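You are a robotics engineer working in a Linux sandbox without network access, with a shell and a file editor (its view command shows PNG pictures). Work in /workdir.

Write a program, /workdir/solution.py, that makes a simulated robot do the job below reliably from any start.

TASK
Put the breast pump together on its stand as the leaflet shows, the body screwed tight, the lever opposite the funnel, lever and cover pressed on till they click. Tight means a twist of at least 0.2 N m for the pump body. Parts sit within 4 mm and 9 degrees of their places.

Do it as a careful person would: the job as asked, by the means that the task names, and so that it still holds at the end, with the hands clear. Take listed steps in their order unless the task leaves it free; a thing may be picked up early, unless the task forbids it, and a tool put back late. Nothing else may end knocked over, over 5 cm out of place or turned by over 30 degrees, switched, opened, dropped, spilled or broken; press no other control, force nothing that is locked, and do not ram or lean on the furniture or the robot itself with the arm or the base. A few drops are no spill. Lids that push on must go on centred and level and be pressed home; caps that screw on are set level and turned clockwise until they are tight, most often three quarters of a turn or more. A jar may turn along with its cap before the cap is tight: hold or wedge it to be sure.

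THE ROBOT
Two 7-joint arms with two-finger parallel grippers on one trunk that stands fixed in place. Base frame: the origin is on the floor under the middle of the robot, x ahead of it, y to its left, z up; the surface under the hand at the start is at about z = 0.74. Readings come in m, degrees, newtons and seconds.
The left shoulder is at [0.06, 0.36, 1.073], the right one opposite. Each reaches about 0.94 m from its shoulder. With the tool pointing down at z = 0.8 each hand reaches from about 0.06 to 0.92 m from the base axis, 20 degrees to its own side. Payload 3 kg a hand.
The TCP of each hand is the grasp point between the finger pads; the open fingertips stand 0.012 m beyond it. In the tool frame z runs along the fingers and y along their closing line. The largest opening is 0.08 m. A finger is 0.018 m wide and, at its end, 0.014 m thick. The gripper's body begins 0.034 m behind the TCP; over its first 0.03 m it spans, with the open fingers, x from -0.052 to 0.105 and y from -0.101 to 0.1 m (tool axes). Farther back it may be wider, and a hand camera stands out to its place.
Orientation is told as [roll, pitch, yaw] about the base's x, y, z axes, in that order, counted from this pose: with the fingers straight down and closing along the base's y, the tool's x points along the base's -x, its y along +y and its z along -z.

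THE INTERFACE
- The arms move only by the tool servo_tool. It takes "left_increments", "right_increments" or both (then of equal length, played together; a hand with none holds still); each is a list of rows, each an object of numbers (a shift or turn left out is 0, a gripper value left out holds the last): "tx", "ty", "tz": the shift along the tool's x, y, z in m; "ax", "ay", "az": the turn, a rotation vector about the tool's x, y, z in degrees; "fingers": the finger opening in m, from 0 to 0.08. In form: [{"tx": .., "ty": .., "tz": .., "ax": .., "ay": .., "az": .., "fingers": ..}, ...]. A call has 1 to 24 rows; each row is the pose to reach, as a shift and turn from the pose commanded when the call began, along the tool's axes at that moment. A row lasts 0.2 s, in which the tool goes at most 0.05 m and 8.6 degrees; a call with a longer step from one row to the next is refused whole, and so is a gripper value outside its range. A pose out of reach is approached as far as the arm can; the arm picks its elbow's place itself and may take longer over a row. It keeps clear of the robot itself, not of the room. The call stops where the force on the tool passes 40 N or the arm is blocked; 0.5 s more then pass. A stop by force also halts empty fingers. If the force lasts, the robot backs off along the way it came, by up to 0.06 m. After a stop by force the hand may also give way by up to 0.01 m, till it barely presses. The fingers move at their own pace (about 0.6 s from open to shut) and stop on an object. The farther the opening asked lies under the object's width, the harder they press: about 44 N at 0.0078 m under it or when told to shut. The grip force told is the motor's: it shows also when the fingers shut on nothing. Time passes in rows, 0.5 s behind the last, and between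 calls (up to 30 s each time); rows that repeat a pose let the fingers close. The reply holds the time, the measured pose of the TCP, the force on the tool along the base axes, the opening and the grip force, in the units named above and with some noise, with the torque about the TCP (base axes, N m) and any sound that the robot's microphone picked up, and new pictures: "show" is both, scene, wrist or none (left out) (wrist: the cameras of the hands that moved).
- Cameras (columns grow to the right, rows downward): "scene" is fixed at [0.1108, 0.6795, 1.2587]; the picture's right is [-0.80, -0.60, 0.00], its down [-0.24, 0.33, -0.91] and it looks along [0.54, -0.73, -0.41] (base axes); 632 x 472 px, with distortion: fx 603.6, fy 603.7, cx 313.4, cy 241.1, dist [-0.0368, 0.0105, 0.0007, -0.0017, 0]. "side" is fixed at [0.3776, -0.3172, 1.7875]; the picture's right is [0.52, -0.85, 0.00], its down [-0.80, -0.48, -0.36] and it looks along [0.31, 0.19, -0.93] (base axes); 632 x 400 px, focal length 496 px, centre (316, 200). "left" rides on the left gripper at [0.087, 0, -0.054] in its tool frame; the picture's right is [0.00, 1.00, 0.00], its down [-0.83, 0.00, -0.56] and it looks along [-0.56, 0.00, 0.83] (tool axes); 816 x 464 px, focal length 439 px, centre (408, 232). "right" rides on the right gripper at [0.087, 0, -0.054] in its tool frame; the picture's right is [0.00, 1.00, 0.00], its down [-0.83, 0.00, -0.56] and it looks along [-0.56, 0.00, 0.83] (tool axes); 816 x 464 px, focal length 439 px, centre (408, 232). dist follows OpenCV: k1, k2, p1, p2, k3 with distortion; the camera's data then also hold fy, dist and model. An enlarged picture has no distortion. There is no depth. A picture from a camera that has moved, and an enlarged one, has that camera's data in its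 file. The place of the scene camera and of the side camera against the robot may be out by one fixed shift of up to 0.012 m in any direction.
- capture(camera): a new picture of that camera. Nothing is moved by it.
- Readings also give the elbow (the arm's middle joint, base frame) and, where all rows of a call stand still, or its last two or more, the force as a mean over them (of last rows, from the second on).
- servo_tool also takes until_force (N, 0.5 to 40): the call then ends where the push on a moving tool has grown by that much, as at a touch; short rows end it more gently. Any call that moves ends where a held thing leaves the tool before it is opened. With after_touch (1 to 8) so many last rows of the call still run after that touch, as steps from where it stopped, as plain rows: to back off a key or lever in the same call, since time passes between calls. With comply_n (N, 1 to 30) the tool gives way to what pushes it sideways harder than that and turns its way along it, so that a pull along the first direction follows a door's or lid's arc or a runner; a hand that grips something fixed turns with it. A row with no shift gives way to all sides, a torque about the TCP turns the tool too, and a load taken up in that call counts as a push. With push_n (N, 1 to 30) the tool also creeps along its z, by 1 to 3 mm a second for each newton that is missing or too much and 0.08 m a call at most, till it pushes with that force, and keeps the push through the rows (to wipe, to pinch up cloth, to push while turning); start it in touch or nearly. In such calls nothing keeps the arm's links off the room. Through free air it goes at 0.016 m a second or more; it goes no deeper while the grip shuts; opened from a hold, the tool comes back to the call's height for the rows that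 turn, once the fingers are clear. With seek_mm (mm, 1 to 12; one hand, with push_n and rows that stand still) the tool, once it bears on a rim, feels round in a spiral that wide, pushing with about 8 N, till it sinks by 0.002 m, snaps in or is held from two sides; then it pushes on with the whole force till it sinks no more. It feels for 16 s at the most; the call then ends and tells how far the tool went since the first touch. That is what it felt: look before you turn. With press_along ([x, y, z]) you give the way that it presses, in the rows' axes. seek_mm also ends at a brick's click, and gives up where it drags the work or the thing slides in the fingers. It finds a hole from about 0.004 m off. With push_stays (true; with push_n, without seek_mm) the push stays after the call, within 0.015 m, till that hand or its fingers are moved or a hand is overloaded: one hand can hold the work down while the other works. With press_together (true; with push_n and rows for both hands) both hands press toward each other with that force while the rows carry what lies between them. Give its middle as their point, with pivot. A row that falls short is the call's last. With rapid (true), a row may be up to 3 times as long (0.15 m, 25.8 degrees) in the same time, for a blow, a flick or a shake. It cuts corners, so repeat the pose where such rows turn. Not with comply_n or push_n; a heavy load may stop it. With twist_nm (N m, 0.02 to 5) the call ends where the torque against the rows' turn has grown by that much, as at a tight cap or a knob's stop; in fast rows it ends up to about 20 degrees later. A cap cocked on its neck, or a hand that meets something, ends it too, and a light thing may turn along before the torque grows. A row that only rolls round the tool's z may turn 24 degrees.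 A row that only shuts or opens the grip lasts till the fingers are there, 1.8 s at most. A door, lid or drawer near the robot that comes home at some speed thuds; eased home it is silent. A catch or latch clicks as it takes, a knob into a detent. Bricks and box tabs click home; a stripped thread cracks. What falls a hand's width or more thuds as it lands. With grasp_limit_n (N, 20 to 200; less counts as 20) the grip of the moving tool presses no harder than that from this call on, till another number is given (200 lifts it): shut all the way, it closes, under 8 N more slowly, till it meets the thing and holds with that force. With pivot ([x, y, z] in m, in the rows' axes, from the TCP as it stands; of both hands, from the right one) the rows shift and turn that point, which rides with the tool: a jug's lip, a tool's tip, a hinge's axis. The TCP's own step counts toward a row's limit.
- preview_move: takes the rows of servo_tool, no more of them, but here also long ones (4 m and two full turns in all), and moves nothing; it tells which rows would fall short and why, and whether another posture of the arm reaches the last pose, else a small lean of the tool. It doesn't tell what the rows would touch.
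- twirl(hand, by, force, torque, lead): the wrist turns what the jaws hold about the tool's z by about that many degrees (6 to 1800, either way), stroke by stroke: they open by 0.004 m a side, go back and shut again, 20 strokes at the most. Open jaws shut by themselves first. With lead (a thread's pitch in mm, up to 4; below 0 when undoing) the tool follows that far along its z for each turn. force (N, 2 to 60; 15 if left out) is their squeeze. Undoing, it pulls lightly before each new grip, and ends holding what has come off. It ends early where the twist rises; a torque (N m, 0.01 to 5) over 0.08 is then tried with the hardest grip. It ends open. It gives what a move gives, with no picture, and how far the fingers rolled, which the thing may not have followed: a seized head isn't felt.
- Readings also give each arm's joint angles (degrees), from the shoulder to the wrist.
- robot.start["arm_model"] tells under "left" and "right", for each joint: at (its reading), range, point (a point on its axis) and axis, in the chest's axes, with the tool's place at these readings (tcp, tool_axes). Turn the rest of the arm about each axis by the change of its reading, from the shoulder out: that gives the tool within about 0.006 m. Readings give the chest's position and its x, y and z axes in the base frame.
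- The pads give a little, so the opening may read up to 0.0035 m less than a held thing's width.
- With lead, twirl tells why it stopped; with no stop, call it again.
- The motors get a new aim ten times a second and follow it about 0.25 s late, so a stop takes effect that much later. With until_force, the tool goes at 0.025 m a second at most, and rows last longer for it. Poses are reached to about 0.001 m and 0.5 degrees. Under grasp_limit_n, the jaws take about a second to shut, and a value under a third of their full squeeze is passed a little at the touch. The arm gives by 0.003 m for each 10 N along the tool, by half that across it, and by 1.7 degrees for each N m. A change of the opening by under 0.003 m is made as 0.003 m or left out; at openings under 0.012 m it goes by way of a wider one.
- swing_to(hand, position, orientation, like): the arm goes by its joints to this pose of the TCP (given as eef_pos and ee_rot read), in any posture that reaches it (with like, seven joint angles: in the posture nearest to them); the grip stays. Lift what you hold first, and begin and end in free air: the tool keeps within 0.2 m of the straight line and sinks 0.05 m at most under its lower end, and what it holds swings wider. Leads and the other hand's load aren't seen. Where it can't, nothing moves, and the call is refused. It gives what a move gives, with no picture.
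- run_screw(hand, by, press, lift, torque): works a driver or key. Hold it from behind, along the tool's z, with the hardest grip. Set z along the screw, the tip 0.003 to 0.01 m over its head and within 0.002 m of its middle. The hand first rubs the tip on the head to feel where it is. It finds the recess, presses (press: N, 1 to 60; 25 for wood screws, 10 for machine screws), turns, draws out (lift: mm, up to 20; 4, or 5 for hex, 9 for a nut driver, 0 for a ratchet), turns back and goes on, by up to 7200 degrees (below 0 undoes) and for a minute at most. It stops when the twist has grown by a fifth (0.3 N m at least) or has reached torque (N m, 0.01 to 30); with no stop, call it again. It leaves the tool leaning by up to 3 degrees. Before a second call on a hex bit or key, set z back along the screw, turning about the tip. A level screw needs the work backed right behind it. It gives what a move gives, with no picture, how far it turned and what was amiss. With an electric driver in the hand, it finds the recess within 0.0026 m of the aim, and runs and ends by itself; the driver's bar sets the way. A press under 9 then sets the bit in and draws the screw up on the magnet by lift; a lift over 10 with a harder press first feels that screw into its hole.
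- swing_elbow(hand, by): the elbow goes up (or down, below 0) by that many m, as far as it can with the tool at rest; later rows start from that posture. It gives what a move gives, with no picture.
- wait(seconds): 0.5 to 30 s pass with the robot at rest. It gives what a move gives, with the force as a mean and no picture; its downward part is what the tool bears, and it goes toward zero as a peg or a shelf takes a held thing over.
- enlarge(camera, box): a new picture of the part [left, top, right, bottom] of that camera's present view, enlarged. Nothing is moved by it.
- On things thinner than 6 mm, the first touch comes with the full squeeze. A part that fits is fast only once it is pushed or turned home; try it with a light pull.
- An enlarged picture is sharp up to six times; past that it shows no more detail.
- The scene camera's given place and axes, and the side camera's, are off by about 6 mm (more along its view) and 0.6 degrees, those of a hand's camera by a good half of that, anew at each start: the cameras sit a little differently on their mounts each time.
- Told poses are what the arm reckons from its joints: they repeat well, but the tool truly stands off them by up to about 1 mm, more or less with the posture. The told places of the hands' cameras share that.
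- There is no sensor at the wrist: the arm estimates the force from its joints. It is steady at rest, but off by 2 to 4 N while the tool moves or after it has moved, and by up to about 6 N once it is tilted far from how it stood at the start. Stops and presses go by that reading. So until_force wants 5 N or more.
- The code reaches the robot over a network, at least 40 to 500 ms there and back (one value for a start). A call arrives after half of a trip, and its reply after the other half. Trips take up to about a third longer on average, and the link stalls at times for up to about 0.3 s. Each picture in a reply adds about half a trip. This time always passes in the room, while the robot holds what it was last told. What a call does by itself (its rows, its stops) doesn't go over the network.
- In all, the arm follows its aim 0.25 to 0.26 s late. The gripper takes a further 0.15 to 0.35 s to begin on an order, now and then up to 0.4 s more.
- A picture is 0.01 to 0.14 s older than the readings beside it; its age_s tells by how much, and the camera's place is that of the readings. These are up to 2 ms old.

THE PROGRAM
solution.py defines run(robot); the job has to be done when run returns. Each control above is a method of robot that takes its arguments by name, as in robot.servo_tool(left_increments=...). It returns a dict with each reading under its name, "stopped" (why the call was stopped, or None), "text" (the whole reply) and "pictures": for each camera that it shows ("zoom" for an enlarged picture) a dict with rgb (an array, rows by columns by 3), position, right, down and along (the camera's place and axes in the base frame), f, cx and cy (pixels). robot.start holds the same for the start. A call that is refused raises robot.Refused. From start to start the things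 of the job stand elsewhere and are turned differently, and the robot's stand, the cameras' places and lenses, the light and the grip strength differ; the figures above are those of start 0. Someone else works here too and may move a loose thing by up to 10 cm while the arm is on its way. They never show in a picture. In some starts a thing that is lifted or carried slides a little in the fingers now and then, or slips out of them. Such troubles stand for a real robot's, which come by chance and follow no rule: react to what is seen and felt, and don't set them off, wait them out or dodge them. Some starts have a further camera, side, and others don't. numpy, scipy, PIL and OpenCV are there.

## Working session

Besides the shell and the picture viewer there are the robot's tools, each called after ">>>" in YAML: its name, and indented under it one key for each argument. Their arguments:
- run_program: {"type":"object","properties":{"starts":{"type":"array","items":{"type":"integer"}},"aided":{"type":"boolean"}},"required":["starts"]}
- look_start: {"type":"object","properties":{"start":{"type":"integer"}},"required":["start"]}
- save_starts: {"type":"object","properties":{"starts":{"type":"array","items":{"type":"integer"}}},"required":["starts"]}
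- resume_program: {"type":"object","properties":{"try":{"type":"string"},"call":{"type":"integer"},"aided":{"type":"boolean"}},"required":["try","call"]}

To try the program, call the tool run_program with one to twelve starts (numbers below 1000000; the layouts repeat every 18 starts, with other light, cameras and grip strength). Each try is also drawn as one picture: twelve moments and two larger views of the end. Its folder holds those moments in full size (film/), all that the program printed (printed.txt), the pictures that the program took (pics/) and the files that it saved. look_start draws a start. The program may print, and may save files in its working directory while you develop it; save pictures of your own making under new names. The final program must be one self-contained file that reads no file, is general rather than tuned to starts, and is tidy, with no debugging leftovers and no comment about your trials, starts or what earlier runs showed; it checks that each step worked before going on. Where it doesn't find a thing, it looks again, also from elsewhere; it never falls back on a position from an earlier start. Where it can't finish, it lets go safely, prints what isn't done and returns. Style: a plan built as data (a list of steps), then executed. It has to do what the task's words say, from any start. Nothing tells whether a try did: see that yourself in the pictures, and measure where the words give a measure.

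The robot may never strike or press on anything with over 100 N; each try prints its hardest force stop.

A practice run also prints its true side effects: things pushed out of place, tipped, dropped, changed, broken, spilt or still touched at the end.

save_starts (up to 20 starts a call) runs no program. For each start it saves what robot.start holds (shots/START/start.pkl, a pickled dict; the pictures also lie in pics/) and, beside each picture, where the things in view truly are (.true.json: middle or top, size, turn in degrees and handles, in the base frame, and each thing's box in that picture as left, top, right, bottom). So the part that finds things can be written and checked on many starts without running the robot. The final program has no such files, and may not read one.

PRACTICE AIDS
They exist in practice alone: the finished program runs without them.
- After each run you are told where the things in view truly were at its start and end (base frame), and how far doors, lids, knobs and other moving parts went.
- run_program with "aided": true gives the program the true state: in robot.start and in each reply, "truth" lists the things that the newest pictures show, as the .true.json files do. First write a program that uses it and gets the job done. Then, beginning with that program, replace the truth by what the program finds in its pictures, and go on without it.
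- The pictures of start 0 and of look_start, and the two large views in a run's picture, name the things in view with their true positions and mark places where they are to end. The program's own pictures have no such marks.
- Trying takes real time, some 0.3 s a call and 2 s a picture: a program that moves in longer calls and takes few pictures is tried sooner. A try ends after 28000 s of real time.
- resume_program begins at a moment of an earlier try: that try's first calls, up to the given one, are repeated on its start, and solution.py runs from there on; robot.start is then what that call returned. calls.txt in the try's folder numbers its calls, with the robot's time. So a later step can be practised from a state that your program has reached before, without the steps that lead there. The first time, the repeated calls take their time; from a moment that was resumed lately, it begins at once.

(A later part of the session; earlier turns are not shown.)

```bash
cd /workdir && cat src/e_arm.py src/f_hand.py
```

```text
# ------------------------------------------------------------------ reach and clearance

FINGERS_DOWN = np.diag([-1.0, 1.0, -1.0])
EASY = np.array([0, 0, 0, 110, 0, 55, -45.0])
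FUSS = np.array([1 / 150, 0, 1 / 45, 1 / 150, 1 / 90, 1 / 90, 1 / 220])


def tool_pose(position, angles=(0, 0, 0)):
    return frame(position, Rotation.from_euler("xyz", angles, degrees=True).as_matrix() @ FINGERS_DOWN)


def tool_angles(pose):
    return Rotation.from_matrix(pose[:3, :3] @ FINGERS_DOWN).as_euler("xyz", degrees=True)


def backed(tools, distance):
    return tools @ frame(-distance * Z)


class Arm:
    """The arm's kinematics, for stacks of postures in degrees."""
    RADII = np.array([70] * 3 + [65] * 4 + [58] * 3 + [52] * 2) * MM

    def __init__(self, model, chest):
        self.at = np.array(model["at"], float)
        self.low, self.high = np.array(model["range"], float).T + [[6], [-6]]
        self.low[3] = max(self.low[3], 40)
        self.points, self.axes = carry(chest, np.array(model["point"])), unit(np.array(model["axis"]) @ chest[:3, :3].T)
        self.tool = chest @ frame(model["tcp"], Rotation.from_matrix(np.transpose(model["tool_axes"])).as_matrix())
        self.roll = np.sign(self.axes[6] @ self.tool[:3, 2])

    def chain(self, joints):
        pose = np.tile(np.eye(4), (len(joints), 1, 1))
        points, axes = [], []
        for point, axis, change in zip(self.points, self.axes, (joints - self.at).T * DEG):
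            points.append(spot(pose, point))
            axes.append(pose[:, :3, :3] @ axis)
            spin = np.zeros((4, 4))
            spin[:3] = np.c_[np.cross(np.eye(3), axis), np.cross(point, axis)]
            pose = pose @ (np.eye(4) + np.multiply.outer(np.sin(change), spin)
                           + np.multiply.outer(1 - np.cos(change), spin @ spin))
        return np.stack(points, 1), np.stack(axes, 1), pose @ self.tool

    def tools(self, joints):
        return self.chain(joints)[2]

    def roll_room(self, joints, way):
        """How many degrees the wrist can still roll: way is 1 for clockwise, as seen along the tool, or -1."""
        return self.high[6] - joints[..., 6] if way * self.roll > 0 else joints[..., 6] - self.low[6]

    def spheres(self, joints):
        points, axes, tools = self.chain(joints)
        shoulder, bend, elbow, wrist = (points[:, k] for k in (0, 2, 3, 5))
        forearm = axes[:, 4] * ((elbow - wrist) * axes[:, 4]).sum(1, keepdims=True)
        return np.stack([(shoulder + bend) / 2, bend, elbow] + [wrist + share * forearm for share in (0.8, 0.6, 0.4, 0.2)]
                        + [wrist + side * axes[:, 5] for side in (-0.05, 0, 0.05)]
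                        + [spot(tools, -back * Z) for back in (0.16, 0.215)], 1)

    def solve(self, tools, near=None):
        """Postures that reach the poses, and their awkwardness: infinite for a pose out of reach."""
        joints = np.array(np.broadcast_to(EASY if near is None else near, (len(tools), 7)), float)
        if not len(tools):
            return joints, np.zeros(0)
        if near is None:
            joints[:, 0] = bearing(spot(tools, -0.2 * Z) - self.points[0]) * np.sign(self.axes[0, 2])
        for lap in range(45 if near is None else 12):
            points, axes, now = self.chain(joints)
            swing = Rotation.from_matrix(tools[:, :3, :3] @ np.swapaxes(now[:, :3, :3], 1, 2)).as_rotvec()
            miss = np.c_[(tools - now)[:, :3, 3] / 0.3, swing]
            slopes = np.concatenate([np.cross(axes, now[:, None, :3, 3] - points) / 0.3, axes], axis=2)
            wish = (EASY - joints) * FUSS ** 2 * 1200 * DEG * (near is None and lap < 38)
            wish[:, 6] = 0
            rest = miss - np.einsum("nji,nj->ni", slopes, wish)
            pull = np.linalg.solve(np.swapaxes(slopes, 1, 2) @ slopes + 0.003 * np.eye(6), rest[..., None])
            step = (wish + (slopes @ pull)[..., 0]) / DEG
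            step *= np.minimum(1, 20 / (np.abs(step).max(1, keepdims=True) + 1e-9))
            if near is None and lap < 3:
                step = np.outer((swing * axes[:, 6]).sum(1) / DEG, np.eye(7)[6])
            joints[:, :6] = np.clip(joints + step, self.low, self.high)[:, :6]
            joints[:, 6] += step[:, 6]
            if near is None:
                joints[:, 6] = EASY[6] + wrap(joints[:, 6] - EASY[6])
        spare = np.minimum(joints - self.low, self.high - joints)
        cost = (((joints - EASY) * FUSS) ** 2).sum(1) + 2 * np.exp(-np.abs(spare) / 10).sum(1)
        return joints, np.where((norm(miss) < 0.004) & (spare[:, 6] >= 0), cost, np.inf)

    def toward(self, tool, near, shift):
        """A pose shifted as far along a way as the arm reaches, and the posture there."""
        tools = np.array([frame(share * shift) @ tool for share in np.linspace(1, 0, 11)])
        joints, costs = self.solve(tools, near)
        k = np.argmax(np.isfinite(costs))
        return tools[k], joints[k]

    def behind(self, tool, near, distance):
        return self.toward(tool, near, -distance * tool[:3, 2])


def finger_room(tools, widths, cloud):
    """The least distances from the fingers, and from the rest of the gripper, to a cloud of points."""
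    room = np.full((2, len(tools)), 0.05)
    widths = np.broadcast_to(widths, len(tools))
    for k, back in enumerate(inv(tools)):
        local = carry(back, cloud)
        local = local[(local[:, 2] < 0.03) & (np.abs(local[:, 1]) < 0.15)]
        if len(local):
            room[1, k] = PALM.field(local).min()
            local[:, 1] = np.abs(local[:, 1]) - widths[k] / 2
            room[0, k] = FINGER.field(local).min()
    return room


def table_room(tools, widths):
    """The heights over the table of the fingers, and of the rest of the gripper."""
    up, height = tools[:, 2, :3].copy(), tools[:, 2, 3] - TABLE
    palm = (up @ np.vstack(PALM.chunks).T).min(1)
    up[:, 1] = -np.abs(up[:, 1])
    return height + [(up @ np.vstack(FINGER.chunks).T).min(1) + up[:, 1] * widths / 2, palm]


def thinned(points, spacing):
    return points[np.unique((points / spacing).round() @ (1, 1e4, 1e8), return_index=True)[1]]


# ------------------------------------------------------------------ ways to hold the parts

AROUND = np.arange(0, 360, 15)
SPINS = np.array([turn(Z, around) for around in np.arange(0, 360, 7.5)])
ANY_PITCH = tuple(range(-165, 181, 15))
ACROSS = tuple(pitch for pitch in ANY_PITCH if 60 <= abs(pitch) <= 120)


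def grip_pose(height, around, pitch, depth):
    return backed(frame(height * MM * Z) @ turn(Z, around) @ turn(Y, 180 + pitch), depth * MM)


@dataclass
class Band:
    """A girdle by which a part can be held, in mm. Up to `seat` degrees of pitch it serves to fit the part.

    The fingers close across the girdle or, if `rim` gives its radius, on its two faces.
    """
    height: float
    width: float
    seat: float = -1
    cost: float = 0
    depths: tuple = (3.5, 7)
    place: np.ndarray = field(default_factory=lambda: np.eye(4))
    play: float = 1.5
    pitches: tuple = ANY_PITCH
    rim: float = 0

    def poses(self, pitch, depth):
        if self.rim:
            edge = frame((self.rim * MM, 0, self.height * MM)) @ turn(X, 90 * np.sign(pitch))
            return SPINS @ edge @ grip_pose(0, 0, abs(pitch), depth)
        return self.place @ SPINS @ grip_pose(self.height, 0, pitch, depth)


def on_handle(x, z, lean, cost=0):
    place = frame(np.array([x, 0, z]) * MM) @ turn(Y, lean)
    return Band(0, 8.2, cost=cost, depths=(5, 8), place=place, play=2.5, pitches=ACROSS)


def on_rim(radius, low, high):
    return Band((low + high) / 2, high - low, cost=1.5, depths=(0, 6), pitches=ACROSS, rim=radius)


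BANDS = {
    "stand": [Band(35, 64, seat=45)],
    "bottle": [Band(88.5, 37, seat=30), Band(59, 53, seat=60, cost=0.5), Band(40, 53), Band(15, 53, cost=0.3)],
    "valve": [Band(20, 16, seat=30, depths=(7, 8.5)), Band(13, 36, cost=0.5), Band(5, 30.4, cost=0.3)],
    "body": [Band(66, 50, seat=0), Band(64, 50, cost=0.2), Band(8.5, 46.8), Band(35, 26, cost=0.2),
             Band(-10, 26.8, cost=0.6, place=PORT), on_rim(21, 0, 18), on_rim(21, 57, 80)],
    "diaphragm": [Band(20.5, 43, seat=15, depths=(8.5,)), Band(20, 43), Band(7, 36.4, cost=0.3)],
    "stem": [Band(34, 12, seat=45), Band(20, 12, cost=0.2), Band(1.5, 26.6, cost=1)],
    "lever": [Band(11, 51, seat=0), on_handle(-59.5, -25, 9), on_handle(-61, -40, 0), on_handle(-60.5, -52, 0),
              on_handle(-62, -63, 11, 0.3), on_handle(-62, -63, 23, 1), on_handle(-53, -1, 26, 0.5),
              on_handle(-61, -40, -12, 1), on_rim(23, 0, 22.8)],
    "funnel": [Band(56.5, 55.8, seat=0, depths=(8.5,)), Band(52, 59.8, cost=1.2), Band(20, 25), Band(9, 19.6, cost=0.3)],
    "cushion": [Band(41, 48.8, seat=15, depths=(8.5,)), Band(41, 48.8, cost=0.5), Band(7, 13.6, cost=0.3)],
    "cover": [Band(17, 18, seat=15, depths=(5.5, 7.5)), Band(5, 62, cost=0.5)],
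}


@dataclass
class Grasps:
    """Tool poses in a part's axes. They come in runs that differ only by the turn round the band."""
    poses: np.ndarray
    widths: np.ndarray
    costs: np.ndarray
    seating: np.ndarray


def opened(width):
    return np.minimum(width + 14 * MM, 0.08)


def eased(width):
    return np.minimum(width + 8 * MM, 0.08)


@cache
def grasps_of(name):
    shape, runs = SHAPES[name], []
    for band_ in BANDS[name]:
        for pitch, depth in itertools.product(band_.pitches, band_.depths):
            poses = band_.poses(pitch, depth)
            tried, width = poses[:1] if shape.round else poses, band_.width * MM
            fits = finger_room(tried, width + 2 * band_.play * MM, shape.points)[0] > 0
            for back in (0, 0.012, 0.03):
                room = finger_room(backed(tried[fits], back), opened(width), shape.points)
                fits[fits] = (room[0] > 0) & (room[1] > 4 * MM)
            cost = np.where(fits, band_.cost + 0.1 * (depth - band_.depths[0]), np.inf)
            seating = (pitch / 20) ** 2 if abs(pitch) <= band_.seat else np.inf
            if fits.any():
                runs.append((poses, *(np.full(len(poses), value) for value in (width, cost, seating))))
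    return Grasps(*(np.concatenate(column) for column in zip(*runs)))


# ------------------------------------------------------------------ the hands

HOVER = 0.075


class Setback(Exception):
    """Something didn't go as planned. The step is tried again after a fresh look."""


def straight(start, end, stride):
    shift, spin = difference(start, end)
    count = int(max(norm(shift) / stride, norm(spin) / min(8, 600 * stride))) + 1
    return [start @ twist(np.r_[shift, spin * DEG] * (k + 1) / count) for k in range(count)]


def between(start, end, step):
    return np.linspace(start, end, int(np.abs(end - start).max() / step) + 2)[1:]


def close_to(pose, other, millimetres, degrees):
    shift, spin = difference(pose, other)
    return norm(shift) < millimetres * MM and norm(spin) < degrees


class Hand:
    """An arm with its gripper and its camera.

    `aim` is the pose last commanded and `tool` the one read. `load` is the part carried, `hold` its pose in the
    tool's axes, and `girth` the free width of what is gripped. A hand that is `busy` doesn't make way.
    """

    def __init__(self, call, name, start):
        self.call, self.name, self.side = call, name, 1 if name == "left" else -1
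        self.arm = Arm(start["arm_model"][name], frame(start["chest position"], np.transpose(start["chest axes"])))
        self.camera, self.other, self.busy = Camera(), None, False
        self.load, self.hold, self.girth = None, None, 0
        self.read(start)
        self.aim = self.tool
        self.finder = View(start["pictures"][name], self.camera)
        self.eye = inv(self.tool) @ self.finder.told

    def read(self, reply):
        position, angles, self.joints, self.width, self.force, self.torque = (
            np.array(reply[f"{self.name}_{key}"], float)
            for key in ("eef_pos", "ee_rot", "joint angles", "grip_width", "contact_force", "ft_torque"))
        self.force = np.array(reply.get(f"{self.name}_mean force", self.force), float)
        self.tool = tool_pose(position, angles)
        if self.load:
            self.load.pose = self.tool @ self.hold
            if self.load.shape.soft:
                squeezed = min((self.width + 0.5 * MM) / self.girth, 1)
                self.load.squash = inv(self.hold) @ np.diag([1, squeezed, 1, 1]) @ self.hold

    def take_on(self, thing):
        self.load, self.hold = thing, inv(self.tool) @ thing.pose

    def forget(self):
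        if self.load:
            self.load.squash = np.eye(4)
        self.load = None

    def servo(self, poses, opening=None, **options):
        """Runs through the poses, a row each. Returns why the arm stopped early, or None."""
        for first in range(0, len(poses), 20):
            batch = poses[first:first + 20]
            rows = [dict(zip(("tx", "ty", "tz", "ax", "ay", "az"), np.concatenate(difference(self.aim, pose)).tolist()))
                    for pose in batch]
            if opening is not None:
                rows[0]["fingers"] = float(opening)
            stopped = self.call("servo_tool", **{f"{self.name}_increments": rows}, **options)["stopped"]
            self.aim = self.tool if stopped else batch[-1]
            if stopped:
                return stopped
        return None

    def slide(self, goal, stride=0.03, **options):
        return self.servo(straight(self.aim, goal, stride), **options)

    def move(self, goal, stride=0.03, **options):
        """Goes straight to a pose in free air."""
        for _ in range(3):
            stopped = self.slide(goal, stride, **options)
            if stopped:
                raise Setback(f"the {self.name} arm was stopped: {stopped}")
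            if close_to(self.tool, goal, 2, 1):
                return
            self.servo([self.aim])
            if close_to(self.tool, goal, 2, 1):
                return
            self.aim = self.tool
        if not close_to(self.tool, goal, 5, 2.5):
            raise Setback(f"the {self.name} arm fell short")

    def go(self, joints):
        """Goes to a posture. Rows let the elbow wander when the tool turns far, so such ways are swung."""
        tools = self.arm.tools(between(self.joints, joints, 1.5))
        if not close_to(self.tool, tools[-1], 500, 20) or abs(joints[2] - self.joints[2]) > 15:
            stopped = self.call("swing_to", hand=self.name, position=tools[-1, :3, 3].tolist(),
                                orientation=tool_angles(tools[-1]).tolist(), like=joints.tolist())["stopped"]
            self.aim = self.tool if stopped else tools[-1]
            if np.abs(self.joints - joints).max() > 5:  # dev
                log("swung", self.joints, joints)
        else:
            rows = [self.aim]
            for tool, following in zip(tools, [*tools[1:], None]):
                if following is None or not close_to(rows[-1], following, 39, 7.9):
                    rows += straight(rows[-1], tool, 0.04)
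            stopped = self.servo(rows[1:])
        if stopped:
            raise Setback(f"the {self.name} arm was stopped: {stopped}")

    def grip(self, girth, shape):
        self.girth = girth
        self.servo([self.aim], 0, grasp_limit_n=30 if shape.soft else 200)

    def open(self, width):
        self.forget()
        self.girth = 0
        self.servo([self.aim], width)

    def draw_back(self, distance):
        self.slide(self.arm.behind(self.aim, self.joints, 0.02)[0], 0.01)
        self.slide(self.arm.behind(self.aim, self.joints, distance - 0.02)[0])
        self.busy = False

    def let_go(self, distance=HOVER, opening=0):
        """Takes the strain off the arm, opens the fingers and draws them back."""
        if not close_to(self.aim, self.tool, 1, 1):
            self.slide(self.tool, 3 * MM)
        self.open(max(opening, eased(self.girth), eased(self.width + 2 * MM)))
        self.draw_back(distance)

    def hull(self):
        """Points on the gripper and its load, in the tool's axes."""
        points = [thing.points for thing in gripper(np.eye(4), self.width)]
        if self.load:
            points.append(carry(self.hold, self.load.shape.points))
        return thinned(np.vstack(points), 0.02)

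    def cloud(self, joints=None):
        """Points on the whole arm, as it stands or in another posture."""
        joints = np.atleast_2d(self.joints if joints is None else joints)
        ball = unit(np.array([corner for corner in box(*[(-1, 0, 1)] * 3) if any(corner)], float))
        links = self.arm.spheres(joints)[:, :, None] + Arm.RADII[:, None, None] * ball
        return np.vstack([links.reshape(-1, 3), carry(self.arm.tools(joints), self.hull()).reshape(-1, 3)])

    def as_view(self, picture, play):
        return View(picture, self.camera, fingers(self.tool, self.width) + gripper(self.other.tool, self.other.width), play)

    def look(self):
        return self.as_view(self.call("capture", camera=self.name)["pictures"][self.name], POSTURE)

    def zoom(self, points, border=12 * MM, play=FIXED):
        """An enlarged view of some points."""
        self.finder.told, self.finder.nudge, size = self.tool @ self.eye, np.eye(4), self.finder.size
        pixels, depth = self.finder.project(points)
        spread = border * self.finder.f / np.median(depth)
        low, high = np.clip(pixels.min(0) - spread, 0, size), np.clip(pixels.max(0) + spread, 0, size)
        span = size * np.clip(((high - low) / size).max(), 1 / 6, 1)
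        corner = np.clip((low + high - span) / 2, 0, size - span)
        reply = self.call("enlarge", camera=self.name, box=np.r_[corner, corner + span].astype(int).tolist())
        return self.as_view(reply["pictures"]["zoom"], play)
```

```bash
cd /workdir && cat src/g_scene.py
```

```text
# ------------------------------------------------------------------ the bench: what is where, and ways through it

REST = (0.40, 0.44, 1.13)
# Places to look from, for the left hand: x, y, pitch and yaw. The right hand mirrors them.
LOOKOUTS = [(0.38, 0.2, 8, 0), (0.6, 0.2, 10, 70), (0.72, 0.3, 0, 5), (0.68, 0.5, 5, -30), (0.52, 0.52, 8, -90)]
MORE_LOOKOUTS = [(0.33, 0.42, 0, 20), (0.42, 0.2, 5, 110), (0.76, 0.42, 0, 45), (0.76, 0.42, 0, -75)]


class Bench:
    def __init__(self, robot):
        self.robot, self.clicks = robot, 0
        self.things, self.pump, self.table_top = {}, [], None
        self.hands = left, right = [Hand(self.call, name, robot.start) for name in ("left", "right")]
        left.other, right.other = right, left

    def call(self, control, **arguments):
        try:
            reply = getattr(self.robot, control)(**arguments)
        except self.robot.Refused as refusal:
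            raise Setback(f"{control} was refused: {refusal}") from refusal
        if "left_eef_pos" in reply:
            for hand in self.hands:
                hand.read(reply)
        self.clicks += any(sound in reply["text"].partition("heard")[2] for sound in ("snap", "click"))
        if "left the tool" in (reply["stopped"] or ""):
            self.call("wait", seconds=1)
        for hand in self.hands:
            if hand.load and hand.width < 0.25 * hand.girth:
                raise self.lost(hand.load, "has slipped out of the fingers")
        return reply

    def lost(self, part, how):
        """Forgets where a part is, and returns the setback."""
        name = next(name for name, thing in self.things.items() if thing is part)
        if name not in self.pump:
            del self.things[name]
        for hand in self.hands:
            if hand.load is part:
                hand.forget()
        return Setback(f"the {name} {how}")

    def cloud(self, *without):
        """Points on all that stands on the table."""
        skipped = list(without) + [hand.load for hand in self.hands]
        return np.vstack([np.zeros((1, 3))] + [thing.points for thing in self.things.values() if thing not in skipped])

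    def built(self, first=0):
        return [self.things[name] for name in self.pump[first:]]

    # -------------------------------------------------------------- moving

    def clearances(self, hand, path, obstacles):
        """For each posture, the room round the arm, its gripper and its load."""
        hull = hand.hull()
        points = np.concatenate([hand.arm.spheres(path), carry(hand.arm.tools(path), hull)], axis=1)
        room = np.minimum(obstacles.query(points, distance_upper_bound=0.13)[0], points[..., 2] - TABLE)
        return np.minimum((room - np.r_[Arm.RADII, np.zeros(len(hull))]).min(1), 0.06)

    def way(self, hand, joints):
        """The corners of the lowest clear path to a posture, or None."""
        obstacles = cKDTree(np.vstack([thinned(self.cloud(), 8 * MM), hand.other.cloud()]))
        ends = np.array([hand.joints, joints])
        tools = hand.arm.tools(ends)
        needed = min(0.04, 0.8 * self.clearances(hand, ends, obstacles).min() - 3 * MM)
        rest = hand.arm.solve(self.rest(hand)[None])[0][0]
        heights = [0] + [tools[:, 2, 3].max() + rise for rise in (0, 0.05, 0.1, 0.16, 0.24)]
        for detour, height in itertools.product(([], [rest]), heights):
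            raised = tools.copy()
            raised[:, 2, 3] = np.maximum(tools[:, 2, 3], height)
            (first, last), _ = hand.arm.solve(raised, ends)
            stops = [ends[0], first, *detour, last, ends[1]]
            path = np.vstack([between(a, b, 3) for a, b in zip(stops, stops[1:])])
            if self.clearances(hand, path, obstacles).min() >= needed:
                return [b for a, b in zip(stops, stops[1:]) if np.abs(b - a).max() > 1]
        return None

    def travel(self, hand, goal, joints=None, opening=None):
        """Takes a hand to a pose, clear of everything. The other hand makes way if it has to and may."""
        (joints,), (awkward,) = hand.arm.solve(goal[None], joints)
        if not np.isfinite(awkward):
            raise Setback(f"a place is out of the {hand.name} arm's reach")
        crowded = self.clearances(hand, joints[None], cKDTree(hand.other.cloud()))[0] < 0.055
        path = self.way(hand, joints)
        if (crowded or path is None) and not hand.other.busy:
            was_busy, hand.busy = hand.busy, True
            self.travel(hand.other, self.rest(hand.other))
            hand.busy, path = was_busy, self.way(hand, joints)
        if path is None:
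            raise Setback(f"no clear way for the {hand.name} arm")
        for stop in path:
            hand.go(stop)
        hand.move(goal, opening=opening)

    def rest(self, hand):
        return tool_pose(np.multiply(REST, (1, hand.side, 1)))

    def appraise(self, hand, tools, openings, costs, cloud, least=2.5 * MM):
        """Adds to each pose's cost what it takes to come at it along the tool's z. Also gives the postures before."""
        joints, costs = np.zeros((len(tools), 7)), np.array(costs, float)
        openings, obstacles = np.broadcast_to(openings, len(tools)), cKDTree(cloud)
        apart = norm(cloud - tools[:, :3, 3].mean(0))
        near = np.vstack([cloud[apart < 0.08], thinned(cloud[(apart >= 0.08) & (apart < 0.28)], 7 * MM)])

        def charge(live, room, floor, scale):
            costs[live] += np.where(room > floor, np.exp((floor - np.maximum(room, floor)) / scale), np.inf)

        live = np.isfinite(costs)
        for room, floor, scale in zip(table_room(tools[live], openings[live]), (2 * MM, 7 * MM), (2 * MM, 8 * MM)):
            charge(live, room, floor, scale)
        live = np.isfinite(costs)
        there, awkward = hand.arm.solve(tools[live])
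        joints[live], before = hand.arm.solve(backed(tools[live], HOVER), there)
        costs[live] += (awkward + before) / 2
        spheres = hand.arm.spheres(there)
        room = np.minimum(obstacles.query(spheres, distance_upper_bound=0.12)[0], spheres[..., 2] - TABLE)
        charge(live, (room - Arm.RADII).min(1), 5 * MM, 0.01)
        for back in (0, 0.02, 0.045):
            live = np.isfinite(costs)
            tips, palm = finger_room(backed(tools[live], back), openings[live], near)
            charge(live, tips, least, 2 * max(least, 0) + MM)
            charge(live, palm, least + 3 * MM, 8 * MM)
        return joints, costs

    # -------------------------------------------------------------- looking

    def tour(self, lookouts):
        views = []
        for x, y, pitch, yaw in lookouts:
            for hand in self.hands:
                self.travel(hand, tool_pose((x, y * hand.side, 1.15), (0, pitch, yaw * hand.side)), opening=0.08)
                views.append(hand.look())
        return views

    def survey(self):
        """Finds everything anew. The first survey also settles how the cameras sit on the hands."""
        first, views = not self.things, self.tour(LOOKOUTS)
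        anchors = [(pad, hand.zoom(pad.points)) for hand in self.hands
                   for pad in fingers(hand.tool, hand.width, PAD)] if first else []
        if not self.recognise(views, anchors):
            self.recognise(views + self.tour(MORE_LOOKOUTS), anchors)

    def recognise(self, views, anchors):
        cameras, before = [hand.camera for hand in self.hands] if anchors else [], self.things
        if anchors:
            fit([], [view for _, view in anchors], reach=10 * MM, cameras=cameras, anchors=anchors, rounds=4)
            for view in views:
                view.play = slack(2, 2, 0.3, 0.3)
        overview, found = Overview(views), {}
        unmoved = {name: thing for name, thing in before.items()
                   if not any(vanished(thing, view, labels) for view, labels in zip(views, overview.labels))}
        for names in (["leaflet"], ["block", "post", "stand"], list(SHAPES)):
            found |= find([name for name in names if name not in found], overview, list(found.values()))
            if self.pump and names[-1] == "stand":
                self.follow_stand(found.get("stand"), views)
                found |= {name: before[name] for name in self.pump}
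            if anchors and len(found) > 2:
                for view in views:
                    view.play = POSTURE
                fit([([thing], resting_slack(thing)) for thing in found.values()], views, reach=8 * MM, spacing=2,
                    cameras=cameras, anchors=anchors)
        self.things = unmoved | found
        self.table_top = ndimage.distance_transform_edt(overview.top) * CELL
        log("survey", {n: (t.centre * 1000).round().tolist() + [round(angle(t.pose[:3, 2], Z))] for n, t in found.items()}, [difference(np.eye(4), h.camera.mount) for h in self.hands])
        return len(self.things) == len(SHAPES)

    def follow_stand(self, seen, views):
        """Carries what is built along with the stand, if that has been seen elsewhere."""
        if seen and norm((seen.centre - self.things["stand"].centre)[:2]) > 4 * MM:
            shift = frame((seen.centre - self.things["stand"].centre) * (1, 1, 0))
            spins = range(0, 360, 15) if "body" in self.pump else [0]
            refit(self.built(), STANDING, views, (), [turn(Z, spin, seen.centre) @ shift for spin in spins], enough=1)

    def close_views(self, hands, points):
        return [hand.zoom(points, 10 * MM, POSTURE if k else FIXED) for k, hand in enumerate(hands)]

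    def inspect(self, hand, part):
        """Takes a close look at a part and at what is round it. Tells whether it lies as expected."""
        view, expected = hand.look(), part.pose
        labels = colour_labels(view)
        for thing in self.things.values():
            if thing is not part and vanished(thing, view, labels):
                log("changed", shot([view], list(self.things.values()), self))
                raise self.lost(thing, "has been moved")
        view, foot = hand.zoom(part.points), frame(np.r_[part.centre[:2], TABLE])
        other_rests = [foot @ turn(Z, spin) @ rest @ inv(part.pose) for rest in part.shape.rests
                       for spin in ([0] if part.shape.round and abs(rest[2, 2]) > 0.999 else AROUND[::2])]
        found = refit([part], resting_slack(part), [view], self.things.values(), nudges(4 * MM))
        if found < 0.5:
            found = refit([part], LYING, [view], self.things.values(), nudges(10 * MM) + other_rests)
        log("inspect", found, part.centre * 1000, shot([view], [part], self))
        if found < 0.38:
            raise self.lost(part, "isn't where it was")
        return close_to(expected, part.pose, 8, 15)

    def watch(self, hand, points, worker_joints):
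        """Brings a free hand's camera to where it sees some points past the other arm. Tells if it could."""
        target, worker = points.mean(0), hand.other
        tools = np.array([frame(target) @ turn(Z, around) @ turn(Y, 90 + slope) @ turn(Z, 90) @ frame(-distance * Z)
                          @ inv(hand.eye) for around in AROUND for slope in (15, 25, 35) for distance in (0.3, 0.37)])
        joints, costs = hand.arm.solve(tools)
        live = np.flatnonzero(np.isfinite(costs))
        room = self.clearances(hand, joints[live], cKDTree(np.vstack([self.cloud(), worker.cloud(worker_joints)])))
        costs[live[room < 0.05]] = np.inf
        working = worker.arm.tools(worker_joints[:1])[0]
        for k in np.flatnonzero(np.isfinite(costs)):
            eye = (tools[k] @ hand.eye)[:3, 3]
            hidden = np.any([thing.hides(points[::25], eye) for thing in gripper(working, worker.width)], axis=0)
            costs[k] += 5 * hidden.mean() + 2 * (unit(eye - target) @ unit((working @ worker.eye)[:3, 3] - target)) ** 2
            costs[k] += np.abs(joints[k] - hand.joints).max() / 200
        best = np.argmin(costs)
        log("watch", hand.name, costs[best], tools[best][:3, 3], tool_angles(tools[best]))
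        if np.isfinite(costs[best]) and not close_to(hand.tool, tools[best], 25, 4):
            self.travel(hand, tools[best], joints[best], 0.08)
        return bool(np.isfinite(costs[best]))
```

```bash
cd /workdir && cat src/h_fetch.py
```

```text
# ------------------------------------------------------------------ getting a part into the right hand

def runs(costs):
    """For each grasp, the least cost among those that differ from it only by the turn round the band."""
    return np.repeat(costs.reshape(-1, len(SPINS)).min(1), len(SPINS))


def cheapest(choices):
    return min(choices, key=lambda choice: choice[0], default=[np.inf])


class Handling(Bench):
    def holder(self):
        return next((hand for hand in self.hands if hand.load), None)

    def taking(self, hand, name, wanted=0):
        """What it costs, for each grasp that has a finite cost in `wanted`, to take a part from where it lies."""
        part, grasps = self.things[name], grasps_of(name)
        tools = part.pose @ grasps.poses
        slant, roll = angle(tools[:, :3, 2], -Z), np.abs(90 - angle(tools[:, :3, 1], Z))
        costs = np.where((slant < 62) & (roll < 40), (slant / 35) ** 2 + (roll / 20) ** 2, np.inf)
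        costs += grasps.costs + np.where(np.isfinite(wanted), 0, np.inf)
        return self.appraise(hand, tools, opened(grasps.widths), costs, self.cloud(part))

    def setting(self, hand, name, goals):
        """What it costs, for each grasp, to set a part in its place. Several goals differ only by their spin."""
        grasps, cloud = grasps_of(name), self.cloud(self.things[name])
        costs = self.appraise(hand, goals[0] @ grasps.poses, eased(grasps.widths), grasps.seating, cloud, 0)[1]
        return (runs(costs) if len(goals) > 1 else costs) + grasps.costs

    def bringing(self, hand, goals, costs=0):
        """The least cost of putting the load at one of the goals, the tool's pose there and the posture before it."""
        tools = goals @ inv(hand.hold)
        joints, costs = self.appraise(hand, tools, eased(hand.girth), costs + np.zeros(len(tools)), self.cloud(), -3 * MM)
        return cheapest(zip(costs + np.abs(joints - hand.joints).max(1) / 300, tools, joints))

    def fetch(self, name, goals, hands):
        """Gets a part into one of the hands so that it can be set at a goal. Returns that hand, its pose and posture."""
        grasps = grasps_of(name)
        for _ in range(8):
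            setting = {hand: self.setting(hand, name, goals) if hand in hands else grasps.costs + np.inf
                       for hand in self.hands}
            hand = self.holder() or self.pick(name, setting)
            if hand:
                held = hand.hold @ grasps.poses[np.isfinite(setting[hand])]
                cost, tool, joints = self.bringing(hand, goals)
                if np.isfinite(cost) and ((norm(held[:, :3, 3]) < 0.015) & (angle(held[:, :3, 2], Z) < 25)).any():
                    return hand, tool, joints
                if not self.hand_over(hand, name, setting[hand.other]):
                    self.put_aside(hand)
        raise Setback(f"no good hold on the {name} was found")

    def pick(self, name, setting):
        """Picks a part up: to set it in its place, else to pass it on, else to lay it somewhere handier."""
        part, grasps, choices = self.things[name], grasps_of(name), []
        for hand in self.hands:
            joints, costs = self.taking(hand, name, setting[hand])
            k = np.argmin(costs + setting[hand])
            choices.append((costs[k] + setting[hand][k], hand, k, joints[k]))
        for hand in self.hands if cheapest(choices)[0] > 12 else ():
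            joints, costs = self.taking(hand, name)
            order = np.argsort(costs)[:np.isfinite(costs).sum()]
            choices += [(20 + costs[k], hand, k, joints[k]) for k in order[:1]]
            for k in order[grasps.poses[order, 2, 2] > -0.6][:120]:
                taken = self.alongside(name, grasps.poses[k], grasps.widths[k], setting[hand.other]).min()
                choices.append((4 + costs[k] + taken, hand, k, joints[k]))
        cost, hand, k, joints = cheapest(choices)
        log("fetch", name, hand.name, cost, grasps.widths[k], grasps.poses[k][:3, 3] * 1000, grasps.poses[k][:3, 2], [s.min() for s in setting.values()])
        if not np.isfinite(cost):
            raise Setback(f"the {name} can't be reached")
        self.travel(hand, backed(part.pose @ grasps.poses[k], HOVER), joints, opened(grasps.widths[k]))
        if not self.inspect(hand, part):
            return None
        self.close_on(hand, part.pose @ grasps.poses[k], grasps.widths[k], part.shape)
        hand.take_on(part)
        up = Z if part.points[:, 2].min() < TABLE + 0.08 else part.pose[:3, 2]
        hand.move(frame(0.012 * up) @ hand.aim, 6 * MM)
        hand.move(hand.arm.toward(hand.aim, hand.joints, 0.05 * up)[0], 0.02)
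        self.check_load(hand, self.close_views([hand], part.points))
        return hand

    def close_on(self, hand, tool, width, shape):
        hand.move(backed(tool, 0.04), opening=opened(width))
        stopped = hand.slide(tool, 5 * MM, until_force=14)
        if stopped and not close_to(hand.tool, tool, 3, 3):
            raise Setback(f"the {hand.name} hand met something on its way to a part")
        hand.grip(width, shape)
        log("grip", hand.width * 1000, width * 1000, difference(tool, hand.tool)[0] * 1000, _S["last"][hand.name + "_grasp_force"])
        if not (0.3 if shape.soft else 0.6) * width - 2 * MM < hand.width < width + 9 * MM:
            hand.open(opened(width))
            raise Setback(f"the {hand.name} hand didn't get hold of a part")

    def check_load(self, hand, views):
        """Measures how the load sits in the fingers."""
        part, tool = hand.load, hand.tool
        slips = [np.eye(4)] + [turn(tool[:3, 1], tilt, tool[:3, 3]) for tilt in (-12, 12, -25, 25, -45, 45)]
        slips += [frame(sign * 6 * MM * tool[:3, k]) for k in (0, 2) for sign in (-1, 1)]
        slips += [turn(tool[:3, k], tilt, tool[:3, 3]) for k in (0, 2) for tilt in (-15, 15)]
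        found = refit([part], LOOSE, views, self.things.values(), slips)
        log("in hand", found, difference(hand.hold, inv(hand.tool) @ part.pose)[0] * 1000, difference(hand.hold, inv(hand.tool) @ part.pose)[1], shot(views, [part], self))
        if found < 0.33:
            raise Setback("the part in the hand can't be made out")
        hand.take_on(part)

    def alongside(self, name, held, width, costs):
        """Adds to the grasps' costs how near they bring the gripper to one that holds the part already."""
        grasps, costs = grasps_of(name), np.where(costs < costs.min() + 3, costs, np.inf)
        holder = thinned(np.vstack([thing.points for thing in gripper(held, width)]), 7 * MM)
        for back in (0, 0.03):
            live = np.isfinite(costs)
            room = finger_room(backed(grasps.poses[live], back), opened(grasps.widths[live]), holder).min(0)
            costs[live] += np.where(room > 6 * MM, 6 * np.exp(-np.abs(room) / 0.008), np.inf)
        return costs

    def meeting(self, giver, grasp):
        """Where the giver holds its load out so that the other hand can take it by the grasp."""
        taker, held = giver.other, inv(giver.hold)
        across = unit(held[:3, 2] - grasp[:3, 2])
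        shared = unit(np.cross(across, np.cross(held[:3, 2] + grasp[:3, 2] + 0.01 * held[:3, 0], across)))
        local = inv(frame(giver.load.shape.centre, np.c_[np.cross(across, shared), across, shared]))
        level = frame(rotation=np.c_[giver.side * X, -giver.side * Y, -Z])
        turns = np.array([turn(Z, yaw) @ turn(X, roll) @ turn(Y, pitch) @ level @ local
                          for yaw, roll, pitch in box((-30, 0, 30), (-25, 0, 25), (-50, -25, 0, 20))])
        obstacles = cKDTree(self.cloud())
        spots = [spot_ for spot_ in box((0.44, 0.53, 0.62), (-0.18, -0.09, 0, 0.09, 0.18), (0.9, 0.97, 1.08))
                 if obstacles.query(spot_)[0] > 0.11]
        poses = np.concatenate([frame(spot_) @ turns for spot_ in spots])
        tools = poses @ held, poses @ grasp
        (giving, one), (taking, two) = giver.arm.solve(tools[0]), taker.arm.solve(tools[1])
        costs = one + two + taker.arm.solve(backed(tools[1], HOVER), taking)[1] / 4 + 8 * poses[:, 2, 3]
        for k in np.argsort(costs)[:min(600, np.isfinite(costs).sum())]:
            gaps = norm(giver.arm.spheres(giving[[k]])[0, :, None] - taker.arm.spheres(taking[[k]])[0])
            if ((gaps - Arm.RADII - Arm.RADII[:, None]).min() > 0.04 and self.clearances(giver, giving[[k]], obstacles) > 0.045
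                    and self.clearances(taker, taking[[k]], obstacles) > 0.045):
                log("meeting", costs[k], poses[k][:3, 3], giving[k], taking[k])
                return tools[0][k], giving[k], taking[k]
        return None

    def hand_over(self, giver, name, setting):
        """Passes the load to the other hand, if that can then set it in its place. Tells whether it did."""
        taker, part, grasps = giver.other, giver.load, grasps_of(name)
        costs = self.alongside(name, inv(giver.hold), giver.girth, setting)
        cost, grasp, width = cheapest(zip(costs, grasps.poses, grasps.widths))
        log("hand over", cost, grasp[:3, 0])
        meeting = np.isfinite(cost) and self.meeting(giver, grasp)
        if not meeting:
            return False
        tool, giving, taking = meeting
        self.travel(giver, tool, giving)
        giver.busy = True
        self.travel(taker, backed(part.pose @ grasp, HOVER), taking, opened(width))
        self.check_load(giver, self.close_views([giver, taker], part.points))
        self.close_on(taker, part.pose @ grasp, width, part.shape)
        giver.open(opened(giver.girth))
        taker.take_on(part)
        giver.draw_back(HOVER)
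        self.check_load(taker, self.close_views([taker, giver], part.points))
        return True

    def free_spot(self, part):
        """A place on the table that both arms reach well, with room round it."""
        spots = np.vstack([part.centre[:2], np.mgrid[0.38:0.76:0.01, -0.26:0.27:0.01].reshape(2, -1).T])
        free = cKDTree(self.cloud(part)[:, :2]).query(spots)[0]
        inland = ndimage.map_coordinates(self.table_top, ((spots - CORNER) / CELL).T[::-1], order=0)
        reach = np.max([norm(spots - hand.arm.points[0, :2]) for hand in self.hands], axis=0)
        merit = (np.minimum(free, 0.15) + 0.3 * np.minimum(inland, 0.15) - 1.5 * norm(spots - (0.55, 0)) ** 2
                 - 3 * np.maximum(reach - 0.73, 0) - (np.minimum(free, inland) < part.shape.radius + 0.015))
        merit[0] += 0.025
        return frame(np.r_[spots[np.argmax(merit)], TABLE])

    def lay_down(self, hand, tool, joints):
        """Lowers the load till the table bears it, and lets go."""
        part = hand.load
        self.travel(hand, frame(0.07 * Z) @ tool, joints)
        unloaded = hand.force
        hand.move(frame(0.025 * Z) @ tool, 0.015)
        hand.slide(tool, 4 * MM, until_force=14)
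        self.push(hand, -Z, 5, unloaded, hand.tool[2, 3] - tool[2, 3] + 3 * MM)
        hand.let_go()
        part.pose = frame((TABLE - part.points[:, 2].min()) * Z) @ part.pose

    def put_aside(self, hand):
        """Lays the load on a free spot: upright if it can, else in another rest, else as it hangs."""
        shape, spot_ = hand.load.shape, self.free_spot(hand.load)
        hanging = frame(rotation=FINGERS_DOWN) @ hand.hold
        hanging = frame(-np.r_[spot(hanging, shape.centre)[:2], carry(hanging, shape.points)[:, 2].min()]) @ hanging
        rests = [(12, hanging)] + [(3 * (rest[2, 2] < 0.999), rest @ spin) for rest in shape.rests
                                   for spin in (SPINS if shape.round and abs(rest[2, 2]) < 0.999 else SPINS[:1])]
        goals = np.concatenate([spot_ @ SPINS[::4] @ rest for _, rest in rests])
        slant = angle((goals @ inv(hand.hold))[:, :3, 2], -Z)
        costs = np.repeat([cost for cost, _ in rests], len(SPINS[::4])) + np.where(slant < 65, (slant / 35) ** 2, np.inf)
        cost, tool, joints = self.bringing(hand, goals, costs)
        log("aside", cost, spot_[:3, 3])
        if not np.isfinite(cost):
            raise Setback("there is no room to put a part down")
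        self.lay_down(hand, tool, joints)

    def push(self, hand, direction, force, unloaded, farthest):
        """Leans along a direction till the arm bears that force or something clicks."""
        start, clicks = hand.tool[:3, 3], self.clicks
        for _ in range(25):
            missing, gone = force - (unloaded - hand.force) @ direction, (hand.tool[:3, 3] - start) @ direction
            log("push", force - missing, gone * 1000, "give", (hand.aim - hand.tool)[:3, 3] @ direction * 1000, hand.force - unloaded, hand.width * 1000)
            if missing < 2 or gone > farthest or self.clicks > clicks:
                break
            goal = frame(min(0.33 * missing, 3) * MM * direction) @ hand.aim
            if hand.servo(straight(hand.aim, goal, 2 * MM) + [goal] * 2):
                break
```

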